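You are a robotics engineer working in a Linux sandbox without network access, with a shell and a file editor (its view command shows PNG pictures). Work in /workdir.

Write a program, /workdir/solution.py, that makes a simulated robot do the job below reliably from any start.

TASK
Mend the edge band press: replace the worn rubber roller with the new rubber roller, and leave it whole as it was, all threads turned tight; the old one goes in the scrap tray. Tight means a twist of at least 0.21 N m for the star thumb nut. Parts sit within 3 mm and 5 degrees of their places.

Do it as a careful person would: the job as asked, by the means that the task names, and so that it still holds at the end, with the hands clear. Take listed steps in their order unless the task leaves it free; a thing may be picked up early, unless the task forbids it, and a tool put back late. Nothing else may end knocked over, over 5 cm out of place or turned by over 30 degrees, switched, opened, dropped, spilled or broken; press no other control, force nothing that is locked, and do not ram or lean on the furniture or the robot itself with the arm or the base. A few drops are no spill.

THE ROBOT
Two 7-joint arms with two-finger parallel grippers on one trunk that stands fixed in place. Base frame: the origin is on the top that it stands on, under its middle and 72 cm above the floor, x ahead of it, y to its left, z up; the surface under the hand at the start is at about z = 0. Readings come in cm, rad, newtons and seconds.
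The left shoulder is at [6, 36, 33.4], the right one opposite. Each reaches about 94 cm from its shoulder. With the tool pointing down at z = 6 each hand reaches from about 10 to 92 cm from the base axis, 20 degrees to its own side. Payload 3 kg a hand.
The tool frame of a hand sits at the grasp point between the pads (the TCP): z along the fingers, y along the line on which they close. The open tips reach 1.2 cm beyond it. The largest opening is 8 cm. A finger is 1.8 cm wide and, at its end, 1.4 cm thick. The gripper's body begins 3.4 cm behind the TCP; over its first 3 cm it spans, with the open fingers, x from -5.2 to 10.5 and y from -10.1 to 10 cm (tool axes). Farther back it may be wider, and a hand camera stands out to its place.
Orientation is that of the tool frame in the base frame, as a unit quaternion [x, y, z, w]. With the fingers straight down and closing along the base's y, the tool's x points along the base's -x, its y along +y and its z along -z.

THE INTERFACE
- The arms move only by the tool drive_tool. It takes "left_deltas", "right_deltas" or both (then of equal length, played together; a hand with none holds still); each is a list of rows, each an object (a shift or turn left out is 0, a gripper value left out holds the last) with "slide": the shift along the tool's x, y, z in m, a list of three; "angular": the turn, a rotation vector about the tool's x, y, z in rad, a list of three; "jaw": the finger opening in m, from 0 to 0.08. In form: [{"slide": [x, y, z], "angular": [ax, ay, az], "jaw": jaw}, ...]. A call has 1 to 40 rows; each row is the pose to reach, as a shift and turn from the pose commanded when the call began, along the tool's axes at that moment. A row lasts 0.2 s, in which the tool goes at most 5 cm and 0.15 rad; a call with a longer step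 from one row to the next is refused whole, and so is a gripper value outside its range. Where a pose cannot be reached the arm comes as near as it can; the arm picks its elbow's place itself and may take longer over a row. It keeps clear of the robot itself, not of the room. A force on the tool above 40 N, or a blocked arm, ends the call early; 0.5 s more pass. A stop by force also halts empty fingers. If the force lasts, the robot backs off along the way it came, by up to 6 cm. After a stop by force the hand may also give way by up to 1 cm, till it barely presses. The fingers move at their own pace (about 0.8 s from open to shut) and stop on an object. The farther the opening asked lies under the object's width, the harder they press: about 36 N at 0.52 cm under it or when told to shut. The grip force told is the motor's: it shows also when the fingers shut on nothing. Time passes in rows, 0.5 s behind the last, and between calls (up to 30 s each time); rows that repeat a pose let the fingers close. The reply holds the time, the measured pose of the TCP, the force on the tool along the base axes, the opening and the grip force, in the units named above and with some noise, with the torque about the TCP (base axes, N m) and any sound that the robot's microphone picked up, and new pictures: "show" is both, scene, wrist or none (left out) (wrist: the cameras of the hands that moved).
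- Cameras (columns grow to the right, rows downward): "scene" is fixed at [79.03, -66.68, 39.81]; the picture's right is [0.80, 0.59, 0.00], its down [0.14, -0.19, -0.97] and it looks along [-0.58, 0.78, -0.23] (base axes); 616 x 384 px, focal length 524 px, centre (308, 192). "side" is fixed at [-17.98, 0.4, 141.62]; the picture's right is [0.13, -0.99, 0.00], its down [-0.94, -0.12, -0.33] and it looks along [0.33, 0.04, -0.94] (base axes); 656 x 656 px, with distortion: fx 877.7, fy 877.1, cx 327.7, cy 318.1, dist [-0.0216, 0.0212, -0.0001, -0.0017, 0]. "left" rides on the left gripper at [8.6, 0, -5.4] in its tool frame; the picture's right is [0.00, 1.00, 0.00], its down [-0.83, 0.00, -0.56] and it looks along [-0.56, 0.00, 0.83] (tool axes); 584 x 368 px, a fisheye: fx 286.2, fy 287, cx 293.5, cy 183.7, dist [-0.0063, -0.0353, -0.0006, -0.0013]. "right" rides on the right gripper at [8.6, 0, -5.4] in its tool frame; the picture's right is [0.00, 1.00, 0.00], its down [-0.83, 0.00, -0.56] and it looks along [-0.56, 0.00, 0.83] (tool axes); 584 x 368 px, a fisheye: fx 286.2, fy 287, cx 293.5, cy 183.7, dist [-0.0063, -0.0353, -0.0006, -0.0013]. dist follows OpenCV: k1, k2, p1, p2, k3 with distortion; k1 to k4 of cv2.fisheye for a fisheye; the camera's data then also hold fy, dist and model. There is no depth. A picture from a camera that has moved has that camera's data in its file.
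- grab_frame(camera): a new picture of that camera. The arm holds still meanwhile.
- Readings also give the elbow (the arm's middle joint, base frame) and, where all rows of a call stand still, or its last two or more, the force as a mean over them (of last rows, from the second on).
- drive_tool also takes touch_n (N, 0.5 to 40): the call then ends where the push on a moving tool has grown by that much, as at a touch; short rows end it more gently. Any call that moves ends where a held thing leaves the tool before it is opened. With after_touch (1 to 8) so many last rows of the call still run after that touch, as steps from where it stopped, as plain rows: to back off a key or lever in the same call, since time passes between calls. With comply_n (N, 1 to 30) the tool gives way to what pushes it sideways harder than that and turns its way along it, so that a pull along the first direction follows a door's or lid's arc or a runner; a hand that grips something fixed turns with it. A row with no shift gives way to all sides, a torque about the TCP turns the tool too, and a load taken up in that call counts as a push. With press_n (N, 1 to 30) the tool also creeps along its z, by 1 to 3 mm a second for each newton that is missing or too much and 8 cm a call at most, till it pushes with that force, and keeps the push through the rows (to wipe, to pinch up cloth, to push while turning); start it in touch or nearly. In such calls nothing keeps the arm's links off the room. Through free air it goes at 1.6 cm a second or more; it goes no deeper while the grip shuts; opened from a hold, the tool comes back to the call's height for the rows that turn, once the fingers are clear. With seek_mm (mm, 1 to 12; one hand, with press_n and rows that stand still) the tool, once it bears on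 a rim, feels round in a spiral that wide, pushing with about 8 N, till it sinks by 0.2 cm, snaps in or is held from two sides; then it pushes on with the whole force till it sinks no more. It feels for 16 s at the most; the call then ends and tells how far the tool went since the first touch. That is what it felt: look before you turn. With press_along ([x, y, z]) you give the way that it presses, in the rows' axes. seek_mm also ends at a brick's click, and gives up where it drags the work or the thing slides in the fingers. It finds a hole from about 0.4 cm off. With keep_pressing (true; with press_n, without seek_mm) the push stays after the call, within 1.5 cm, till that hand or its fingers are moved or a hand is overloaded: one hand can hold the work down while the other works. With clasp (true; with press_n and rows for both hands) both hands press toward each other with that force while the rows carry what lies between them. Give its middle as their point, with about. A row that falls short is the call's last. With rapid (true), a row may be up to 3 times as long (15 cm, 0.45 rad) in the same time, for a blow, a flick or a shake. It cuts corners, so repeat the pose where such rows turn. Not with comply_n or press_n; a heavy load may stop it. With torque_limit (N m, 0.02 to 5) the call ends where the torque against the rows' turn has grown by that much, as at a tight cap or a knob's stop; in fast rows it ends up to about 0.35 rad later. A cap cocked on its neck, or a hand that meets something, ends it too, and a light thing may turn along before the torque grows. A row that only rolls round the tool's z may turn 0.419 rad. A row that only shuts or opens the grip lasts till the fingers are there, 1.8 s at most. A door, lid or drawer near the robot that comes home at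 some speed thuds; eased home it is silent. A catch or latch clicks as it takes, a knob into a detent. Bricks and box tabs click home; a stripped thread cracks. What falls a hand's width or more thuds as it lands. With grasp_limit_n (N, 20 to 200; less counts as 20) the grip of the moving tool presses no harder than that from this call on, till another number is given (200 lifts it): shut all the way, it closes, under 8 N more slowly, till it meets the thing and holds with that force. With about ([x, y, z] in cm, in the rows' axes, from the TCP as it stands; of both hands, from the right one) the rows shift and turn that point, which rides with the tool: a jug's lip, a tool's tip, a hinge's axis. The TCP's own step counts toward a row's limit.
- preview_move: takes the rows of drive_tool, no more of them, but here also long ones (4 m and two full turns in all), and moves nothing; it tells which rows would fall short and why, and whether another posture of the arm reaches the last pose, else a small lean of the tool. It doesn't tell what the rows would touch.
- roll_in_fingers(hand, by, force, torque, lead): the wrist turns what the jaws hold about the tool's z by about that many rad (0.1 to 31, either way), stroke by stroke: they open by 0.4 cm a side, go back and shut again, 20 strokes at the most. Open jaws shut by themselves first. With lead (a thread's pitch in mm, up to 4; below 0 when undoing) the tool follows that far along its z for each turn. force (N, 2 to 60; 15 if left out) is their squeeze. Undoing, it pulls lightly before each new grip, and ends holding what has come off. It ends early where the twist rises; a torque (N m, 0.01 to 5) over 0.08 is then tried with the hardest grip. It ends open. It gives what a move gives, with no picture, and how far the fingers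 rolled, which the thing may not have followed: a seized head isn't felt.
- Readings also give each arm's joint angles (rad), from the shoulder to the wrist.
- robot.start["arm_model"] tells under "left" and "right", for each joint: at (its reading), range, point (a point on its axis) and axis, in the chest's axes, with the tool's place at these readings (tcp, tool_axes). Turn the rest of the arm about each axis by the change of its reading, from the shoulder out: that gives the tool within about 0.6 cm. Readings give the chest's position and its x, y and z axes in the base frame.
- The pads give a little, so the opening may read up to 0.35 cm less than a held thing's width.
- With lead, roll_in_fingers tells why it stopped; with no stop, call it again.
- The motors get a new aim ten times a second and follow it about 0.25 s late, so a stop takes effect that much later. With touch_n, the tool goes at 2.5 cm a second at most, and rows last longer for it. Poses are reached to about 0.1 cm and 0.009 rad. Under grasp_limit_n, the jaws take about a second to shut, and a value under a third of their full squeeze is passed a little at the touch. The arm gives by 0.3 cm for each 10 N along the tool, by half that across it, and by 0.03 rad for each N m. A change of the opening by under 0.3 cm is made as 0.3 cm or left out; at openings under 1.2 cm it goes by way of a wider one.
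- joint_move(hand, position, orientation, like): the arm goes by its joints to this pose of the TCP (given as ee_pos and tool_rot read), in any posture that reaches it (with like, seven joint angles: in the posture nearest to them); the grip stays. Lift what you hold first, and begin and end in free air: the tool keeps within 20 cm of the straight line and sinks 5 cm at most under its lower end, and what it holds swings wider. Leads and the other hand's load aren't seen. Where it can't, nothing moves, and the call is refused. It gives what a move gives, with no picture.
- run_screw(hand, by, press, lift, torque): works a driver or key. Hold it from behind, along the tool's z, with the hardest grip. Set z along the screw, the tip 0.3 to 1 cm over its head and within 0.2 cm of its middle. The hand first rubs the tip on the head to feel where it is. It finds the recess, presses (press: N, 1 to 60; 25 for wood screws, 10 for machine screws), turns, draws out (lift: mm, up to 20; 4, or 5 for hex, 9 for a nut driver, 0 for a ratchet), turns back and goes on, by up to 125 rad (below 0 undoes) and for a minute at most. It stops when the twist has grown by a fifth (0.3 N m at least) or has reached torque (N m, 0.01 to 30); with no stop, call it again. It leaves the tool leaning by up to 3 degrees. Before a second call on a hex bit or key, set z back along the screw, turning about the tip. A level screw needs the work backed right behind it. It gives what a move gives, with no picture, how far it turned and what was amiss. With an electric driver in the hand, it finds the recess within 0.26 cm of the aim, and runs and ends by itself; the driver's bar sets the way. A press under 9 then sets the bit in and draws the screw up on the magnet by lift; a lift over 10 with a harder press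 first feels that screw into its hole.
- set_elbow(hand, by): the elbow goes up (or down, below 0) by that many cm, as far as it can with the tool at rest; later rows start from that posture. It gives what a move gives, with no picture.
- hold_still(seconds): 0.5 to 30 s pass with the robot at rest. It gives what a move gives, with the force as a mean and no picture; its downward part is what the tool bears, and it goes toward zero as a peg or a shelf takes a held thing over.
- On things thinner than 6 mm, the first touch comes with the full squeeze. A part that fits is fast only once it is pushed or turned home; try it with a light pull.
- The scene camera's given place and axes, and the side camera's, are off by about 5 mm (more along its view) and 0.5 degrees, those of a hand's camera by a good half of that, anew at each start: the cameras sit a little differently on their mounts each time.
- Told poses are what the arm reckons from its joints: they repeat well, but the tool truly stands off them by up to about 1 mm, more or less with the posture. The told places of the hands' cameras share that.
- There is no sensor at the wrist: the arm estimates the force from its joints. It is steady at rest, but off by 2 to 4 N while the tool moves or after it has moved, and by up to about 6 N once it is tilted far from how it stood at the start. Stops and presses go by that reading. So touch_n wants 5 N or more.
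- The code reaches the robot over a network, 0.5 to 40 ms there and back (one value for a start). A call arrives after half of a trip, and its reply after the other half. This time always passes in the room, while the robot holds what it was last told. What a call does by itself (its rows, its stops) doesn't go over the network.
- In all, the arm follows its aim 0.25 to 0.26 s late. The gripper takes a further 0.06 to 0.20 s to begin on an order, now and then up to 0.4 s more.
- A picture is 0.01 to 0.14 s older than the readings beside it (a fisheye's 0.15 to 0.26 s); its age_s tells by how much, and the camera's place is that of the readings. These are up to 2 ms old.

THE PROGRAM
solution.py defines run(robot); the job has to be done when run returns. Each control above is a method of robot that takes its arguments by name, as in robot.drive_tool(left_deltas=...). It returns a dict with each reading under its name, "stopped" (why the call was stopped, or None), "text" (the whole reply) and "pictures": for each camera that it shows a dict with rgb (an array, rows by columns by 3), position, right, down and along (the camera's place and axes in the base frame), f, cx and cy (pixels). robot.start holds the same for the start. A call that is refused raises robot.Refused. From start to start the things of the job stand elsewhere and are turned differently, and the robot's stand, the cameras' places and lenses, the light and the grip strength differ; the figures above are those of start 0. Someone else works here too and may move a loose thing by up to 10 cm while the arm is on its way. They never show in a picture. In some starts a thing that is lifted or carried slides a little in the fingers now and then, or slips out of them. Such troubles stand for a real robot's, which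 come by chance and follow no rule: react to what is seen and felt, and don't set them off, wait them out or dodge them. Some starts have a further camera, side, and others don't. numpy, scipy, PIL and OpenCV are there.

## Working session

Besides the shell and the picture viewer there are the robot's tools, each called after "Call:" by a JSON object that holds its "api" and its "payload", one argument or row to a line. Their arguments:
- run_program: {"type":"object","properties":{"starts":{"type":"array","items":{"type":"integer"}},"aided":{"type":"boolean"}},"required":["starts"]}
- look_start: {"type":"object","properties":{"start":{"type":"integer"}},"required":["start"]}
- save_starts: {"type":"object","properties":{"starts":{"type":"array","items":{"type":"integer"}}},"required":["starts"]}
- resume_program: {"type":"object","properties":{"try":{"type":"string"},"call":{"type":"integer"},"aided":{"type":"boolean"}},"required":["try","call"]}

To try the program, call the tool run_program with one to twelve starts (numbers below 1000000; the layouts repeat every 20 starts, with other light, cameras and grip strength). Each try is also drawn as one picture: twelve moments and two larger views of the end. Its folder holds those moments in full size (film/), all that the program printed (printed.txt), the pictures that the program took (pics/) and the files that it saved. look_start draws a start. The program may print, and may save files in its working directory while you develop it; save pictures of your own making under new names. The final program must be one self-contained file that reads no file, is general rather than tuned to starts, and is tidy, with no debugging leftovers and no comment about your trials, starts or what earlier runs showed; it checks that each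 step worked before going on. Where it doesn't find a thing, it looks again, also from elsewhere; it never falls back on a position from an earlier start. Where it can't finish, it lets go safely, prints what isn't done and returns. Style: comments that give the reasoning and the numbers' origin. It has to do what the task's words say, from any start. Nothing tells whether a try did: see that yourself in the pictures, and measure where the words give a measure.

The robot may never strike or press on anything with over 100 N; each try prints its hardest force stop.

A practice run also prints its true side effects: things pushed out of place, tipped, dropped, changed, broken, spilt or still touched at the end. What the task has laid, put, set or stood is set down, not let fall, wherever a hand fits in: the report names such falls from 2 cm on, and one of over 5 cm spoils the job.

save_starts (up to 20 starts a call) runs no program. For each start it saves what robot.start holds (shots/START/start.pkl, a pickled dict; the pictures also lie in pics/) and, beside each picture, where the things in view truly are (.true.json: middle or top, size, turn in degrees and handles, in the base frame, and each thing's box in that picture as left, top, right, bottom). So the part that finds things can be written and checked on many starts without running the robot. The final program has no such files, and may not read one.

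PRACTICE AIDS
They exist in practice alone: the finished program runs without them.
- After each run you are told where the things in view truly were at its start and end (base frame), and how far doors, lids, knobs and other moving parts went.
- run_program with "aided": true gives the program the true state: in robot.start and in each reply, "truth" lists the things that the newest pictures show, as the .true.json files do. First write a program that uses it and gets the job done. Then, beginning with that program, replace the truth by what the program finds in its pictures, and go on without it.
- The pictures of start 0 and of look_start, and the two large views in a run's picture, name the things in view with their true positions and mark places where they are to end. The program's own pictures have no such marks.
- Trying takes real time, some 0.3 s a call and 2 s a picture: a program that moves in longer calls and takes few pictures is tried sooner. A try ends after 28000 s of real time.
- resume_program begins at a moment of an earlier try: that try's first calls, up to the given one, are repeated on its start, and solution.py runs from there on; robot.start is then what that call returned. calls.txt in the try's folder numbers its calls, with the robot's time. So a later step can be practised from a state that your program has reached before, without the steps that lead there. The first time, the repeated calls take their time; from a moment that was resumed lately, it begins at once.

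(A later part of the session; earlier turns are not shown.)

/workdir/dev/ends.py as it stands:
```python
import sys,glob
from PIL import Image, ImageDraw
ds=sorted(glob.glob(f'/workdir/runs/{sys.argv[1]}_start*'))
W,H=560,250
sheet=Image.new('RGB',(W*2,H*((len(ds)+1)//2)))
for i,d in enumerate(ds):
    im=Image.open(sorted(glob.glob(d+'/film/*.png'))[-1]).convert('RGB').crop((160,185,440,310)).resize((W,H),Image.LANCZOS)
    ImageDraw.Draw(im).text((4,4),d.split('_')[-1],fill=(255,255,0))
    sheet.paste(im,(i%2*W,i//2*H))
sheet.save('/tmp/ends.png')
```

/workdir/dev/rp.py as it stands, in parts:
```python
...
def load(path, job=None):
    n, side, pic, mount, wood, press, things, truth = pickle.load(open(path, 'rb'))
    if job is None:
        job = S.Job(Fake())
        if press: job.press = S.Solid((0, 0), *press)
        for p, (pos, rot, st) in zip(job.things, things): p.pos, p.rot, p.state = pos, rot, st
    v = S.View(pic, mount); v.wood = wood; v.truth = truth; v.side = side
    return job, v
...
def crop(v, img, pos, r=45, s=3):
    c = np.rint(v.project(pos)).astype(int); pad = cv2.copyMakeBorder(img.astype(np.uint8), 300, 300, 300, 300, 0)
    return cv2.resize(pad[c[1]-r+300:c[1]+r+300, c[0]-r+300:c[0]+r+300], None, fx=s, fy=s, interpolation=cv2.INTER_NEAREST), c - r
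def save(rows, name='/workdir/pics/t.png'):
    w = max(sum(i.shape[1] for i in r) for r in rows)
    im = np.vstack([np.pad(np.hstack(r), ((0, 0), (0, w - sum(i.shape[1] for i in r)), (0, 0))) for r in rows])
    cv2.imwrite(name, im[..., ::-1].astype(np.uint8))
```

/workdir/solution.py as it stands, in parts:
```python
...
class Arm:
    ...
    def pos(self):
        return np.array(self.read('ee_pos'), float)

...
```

```bash
cd /workdir && python dev/ends.py 050 && python - <<'EOF'
import glob, json, numpy as np
from PIL import Image, ImageDraw
# the program's own looks at the press in the tries whose end lists leave out hidden parts
rows=[]
for d in ('runs/050_start147','runs/049_start137'):
    fs=[]
    for f in sorted(glob.glob(d+'/pics/*_right.json')):
        p=json.load(open(f)); pos=p.get('position') or p.get('pos')
        if abs(pos[2]-24.4)<0.7 and abs(pos[0]-19.3)<0.8 and abs(pos[1]-3)<0.8: fs.append(f[:-4]+'png')
    rows.append([fs[-13],fs[-7]])
ends=Image.open('/tmp/ends.png'); W=Image.new('RGB',(1120,ends.size[1]+2*200)); W.paste(ends,(0,0))
for i,r in enumerate(rows):
    for j,f in enumerate(r):
        im=Image.open(f).convert('RGB').crop((12,30,572,230)); ImageDraw.Draw(im).text((4,4),f[5:],fill=(0,255,0)); W.paste(im,(560*j,ends.size[1]+200*i))
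W.save('/tmp/t.png')
EOF
cat dev/exp_tight.py; tail -1 runs/050_start144/calls.txt; diff <(sed -n '/def tighten/,/# -- building up/p' dev/final_030.py) <(sed -n '/def tighten/,/# -- building up/p' solution.py) && echo same tighten
```

```text
def run(robot):
    job = Job(robot)
    arm = job.right
    job.left.parked = PARKED; arm.parked = PARKED
    for part in (*job.stack[:-1], job.new): part.state = 'seated'
    job.set_press(Solid((0, 0), (PX, PY, 0), np.eye(3)))
    for nut, way in zip(job.nuts, WAYS):
        pos = nut.world([0, 0, nut.grip - nut.half[2]])
        job.approach(job.use(arm), nut, [(pos, down(arm.yaw_at(pos, -0.8)), 4.6)])
        def yaw():
            t = [t for t in robot.grab_frame(camera='right')['truth'] if t['name'] == 'star thumb nut']
            return min(t, key=lambda t: length(np.array(t['centre']) - nut.pos))['yaw']
        y0 = yaw()
        print('tighter' if way > 0 else 'looser', y0)
        for limit in LIMITS:
            job.grip(arm, nut)
            y1, h0 = yaw(), heading(arm.rot)
            stop = arm.drive([{'angular': [0, 0, way * 0.01 * k]} for k in range(1, 41)], torque_limit=limit)
            print('  limit', limit, 'hand %.1f nut at grip %.0f, after %.0f' % (wrap(heading(arm.rot) - h0), wrap(y1 - y0), wrap(yaw() - y0)), 'torque stop' if 'torque' in stop else 'no stop')
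            arm.set_jaws(4.7)
        if False:
            stop = arm.call('roll_in_fingers', hand='right', by=2, force=30, lead=1.25, torque=0.33)
            print('  roll', wrap(yaw() - y0), arm.reading['fingers rolled'], stop)
        arm.set_jaws(4.7); job.withdraw(arm)
668 1187.2 s joint_move
same tighten
```

View /tmp/t.png

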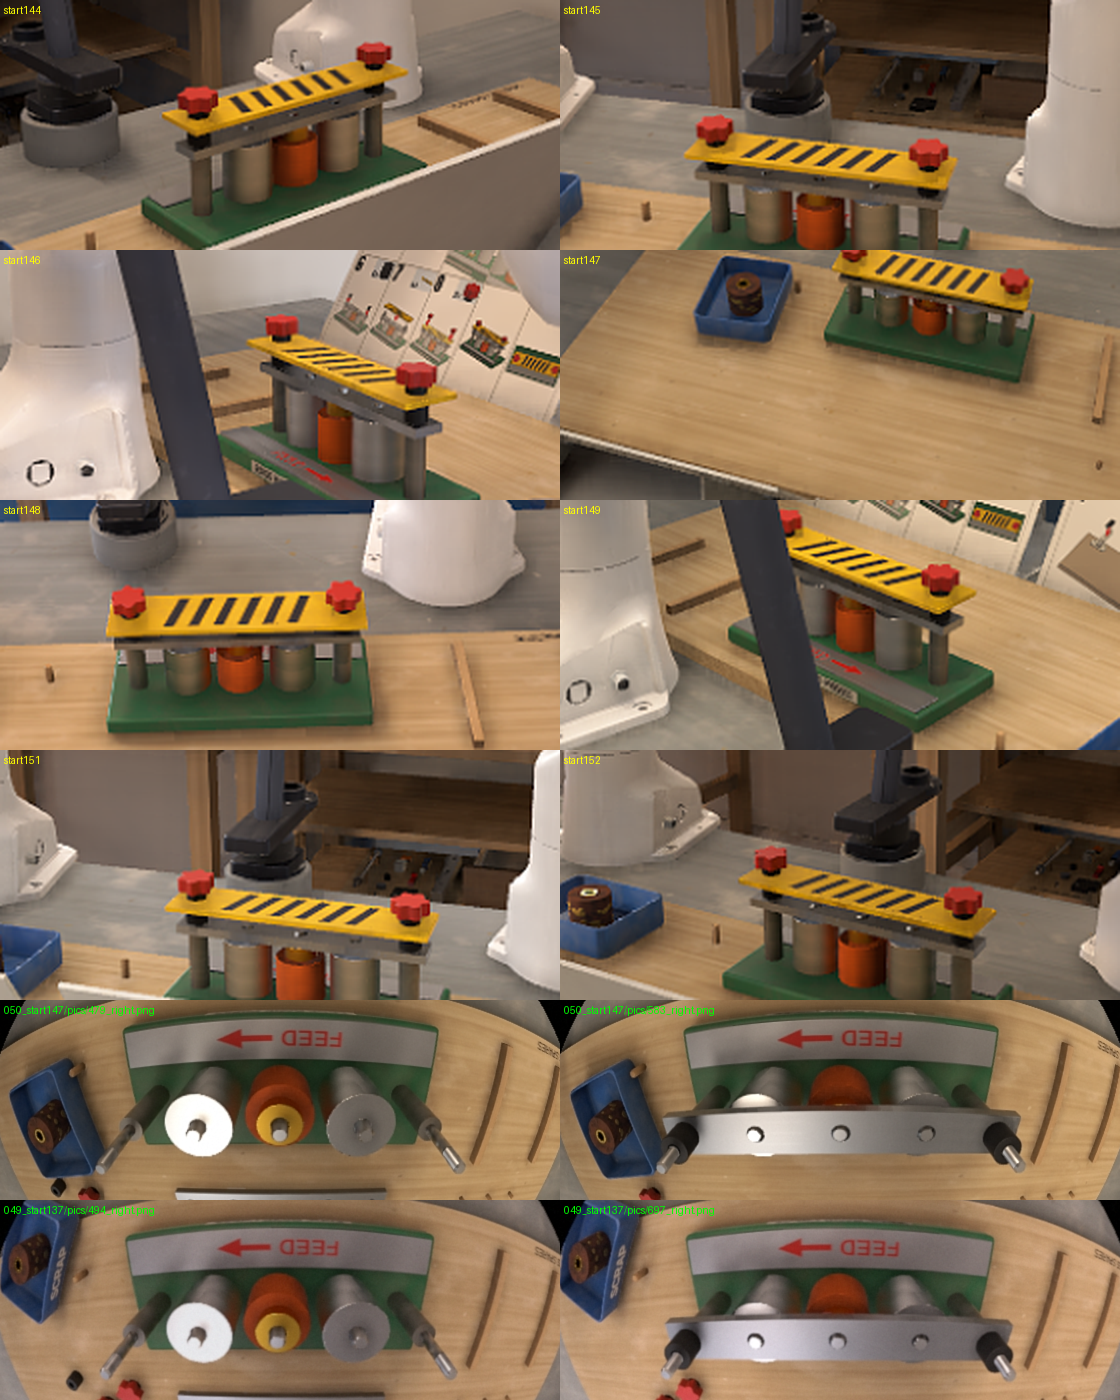

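```bash
cd /workdir && cmp solution.py dev/final_049.py && cp dev/final_049.py solution.py && printf '\nPARKED, PX, PY, WAYS, LIMITS = True, 27.9, 7.97, (1, 1), (0.21, 0.3)\n' >> solution.py && cat dev/exp_tight.py >> solution.py
```

```text
(no output)
```

Call:
{"api": "resume_program", "payload": {
  "try": "050_start144",
  "call": 668,
  "aided": true
}}

```text
start 144: the program ran to its end; ended at 1234 s after 39 calls; force stops 0; side effects: none; picture: runs/051_start144/film.png
truly, at the start (base frame, cm): steel roller middle [27.9, 13.0, 6.8], turned -90.0 degrees; steel roller middle [27.9, 3.0, 6.8], turned -90.0 degrees; new rubber roller middle [32.5, -12.5, 3.8], turned -171.0 degrees; brass collar middle [27.9, 8.0, 8.8], turned -90.0 degrees; roller yoke middle [27.9, 8.0, 9.8], turned -90.0 degrees; spacer sleeve middle [27.9, 17.8, 11.1], turned -90.0 degrees; spacer sleeve middle [27.9, -1.8, 11.1], turned -90.0 degrees; finger guard middle [27.9, 8.0, 12.3], turned -90.0 degrees; star thumb nut middle [27.9, 17.8, 13.6], turned -90.0 degrees; star thumb nut middle [27.9, -1.8, 13.6], turned -90.0 degrees; worn rubber roller middle [27.9, 8.0, 6.2], turned -90.0 degrees; scrap top [28.9, -24.0, 2.2], turned -90.0 degrees; hinge leaflet middle [64.4, -14.5, 13.3], turned -90.0 degrees; press leaflet middle [64.4, 30.5, 13.3], turned -90.0 degrees; scrap tray middle [28.9, -24.0, 3.6], turned -90.0 degrees; lid middle [81.0, 6.0, 23.6], turned 70.0 degrees
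truly, at the end (base frame, cm): steel roller middle [27.9, 12.9, 6.8], turned -90.0 degrees; steel roller middle [27.9, 3.0, 6.8], turned -90.0 degrees; new rubber roller middle [27.8, 8.0, 6.2], turned -156.0 degrees; brass collar middle [27.9, 8.0, 8.8], turned -90.0 degrees; roller yoke middle [27.9, 8.0, 9.8], turned -90.0 degrees; spacer sleeve middle [27.9, 17.8, 11.1], turned -100.0 degrees; spacer sleeve middle [27.9, -1.9, 11.1], turned -80.0 degrees; finger guard middle [27.8, 8.0, 12.3], turned -90.0 degrees; star thumb nut middle [27.9, 17.8, 13.6], turned 173.0 degrees; star thumb nut middle [27.8, -1.8, 13.6], turned 2.0 degrees; worn rubber roller middle [29.4, -24.0, 4.2], turned -80.0 degrees; scrap top [28.9, -24.0, 2.2], turned -90.0 degrees; press base middle [27.4, 8.0, 7.8], turned -90.0 degrees; press job board middle [36.9, 8.0, 1.9], turned -90.0 degrees; press leaflet middle [64.4, 30.5, 13.3], turned -90.0 degrees; scrap tray middle [28.9, -24.0, 3.6], turned -90.0 degrees
tighter 2.0
  limit 0.21 hand 0.0 nut at grip 0, after 0 torque stop
  limit 0.3 hand -0.2 nut at grip 0, after 0 torque stop
tighter 174.0
  limit 0.21 hand -0.3 nut at grip 0, after 0 torque stop
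  limit 0.3 hand -16.1 nut at grip 0, after -1 torque stop
```

```bash
cd /workdir && cp dev/final_049.py solution.py && cmp solution.py runs/050_start152/solution.py && cmp solution.py runs/049_start120/solution.py && echo "solution.py is the tested build"; grep -n -i -E "truth|debug|trial|open\(|pickle|imwrite" solution.py
```

```text
solution.py is the tested build
```

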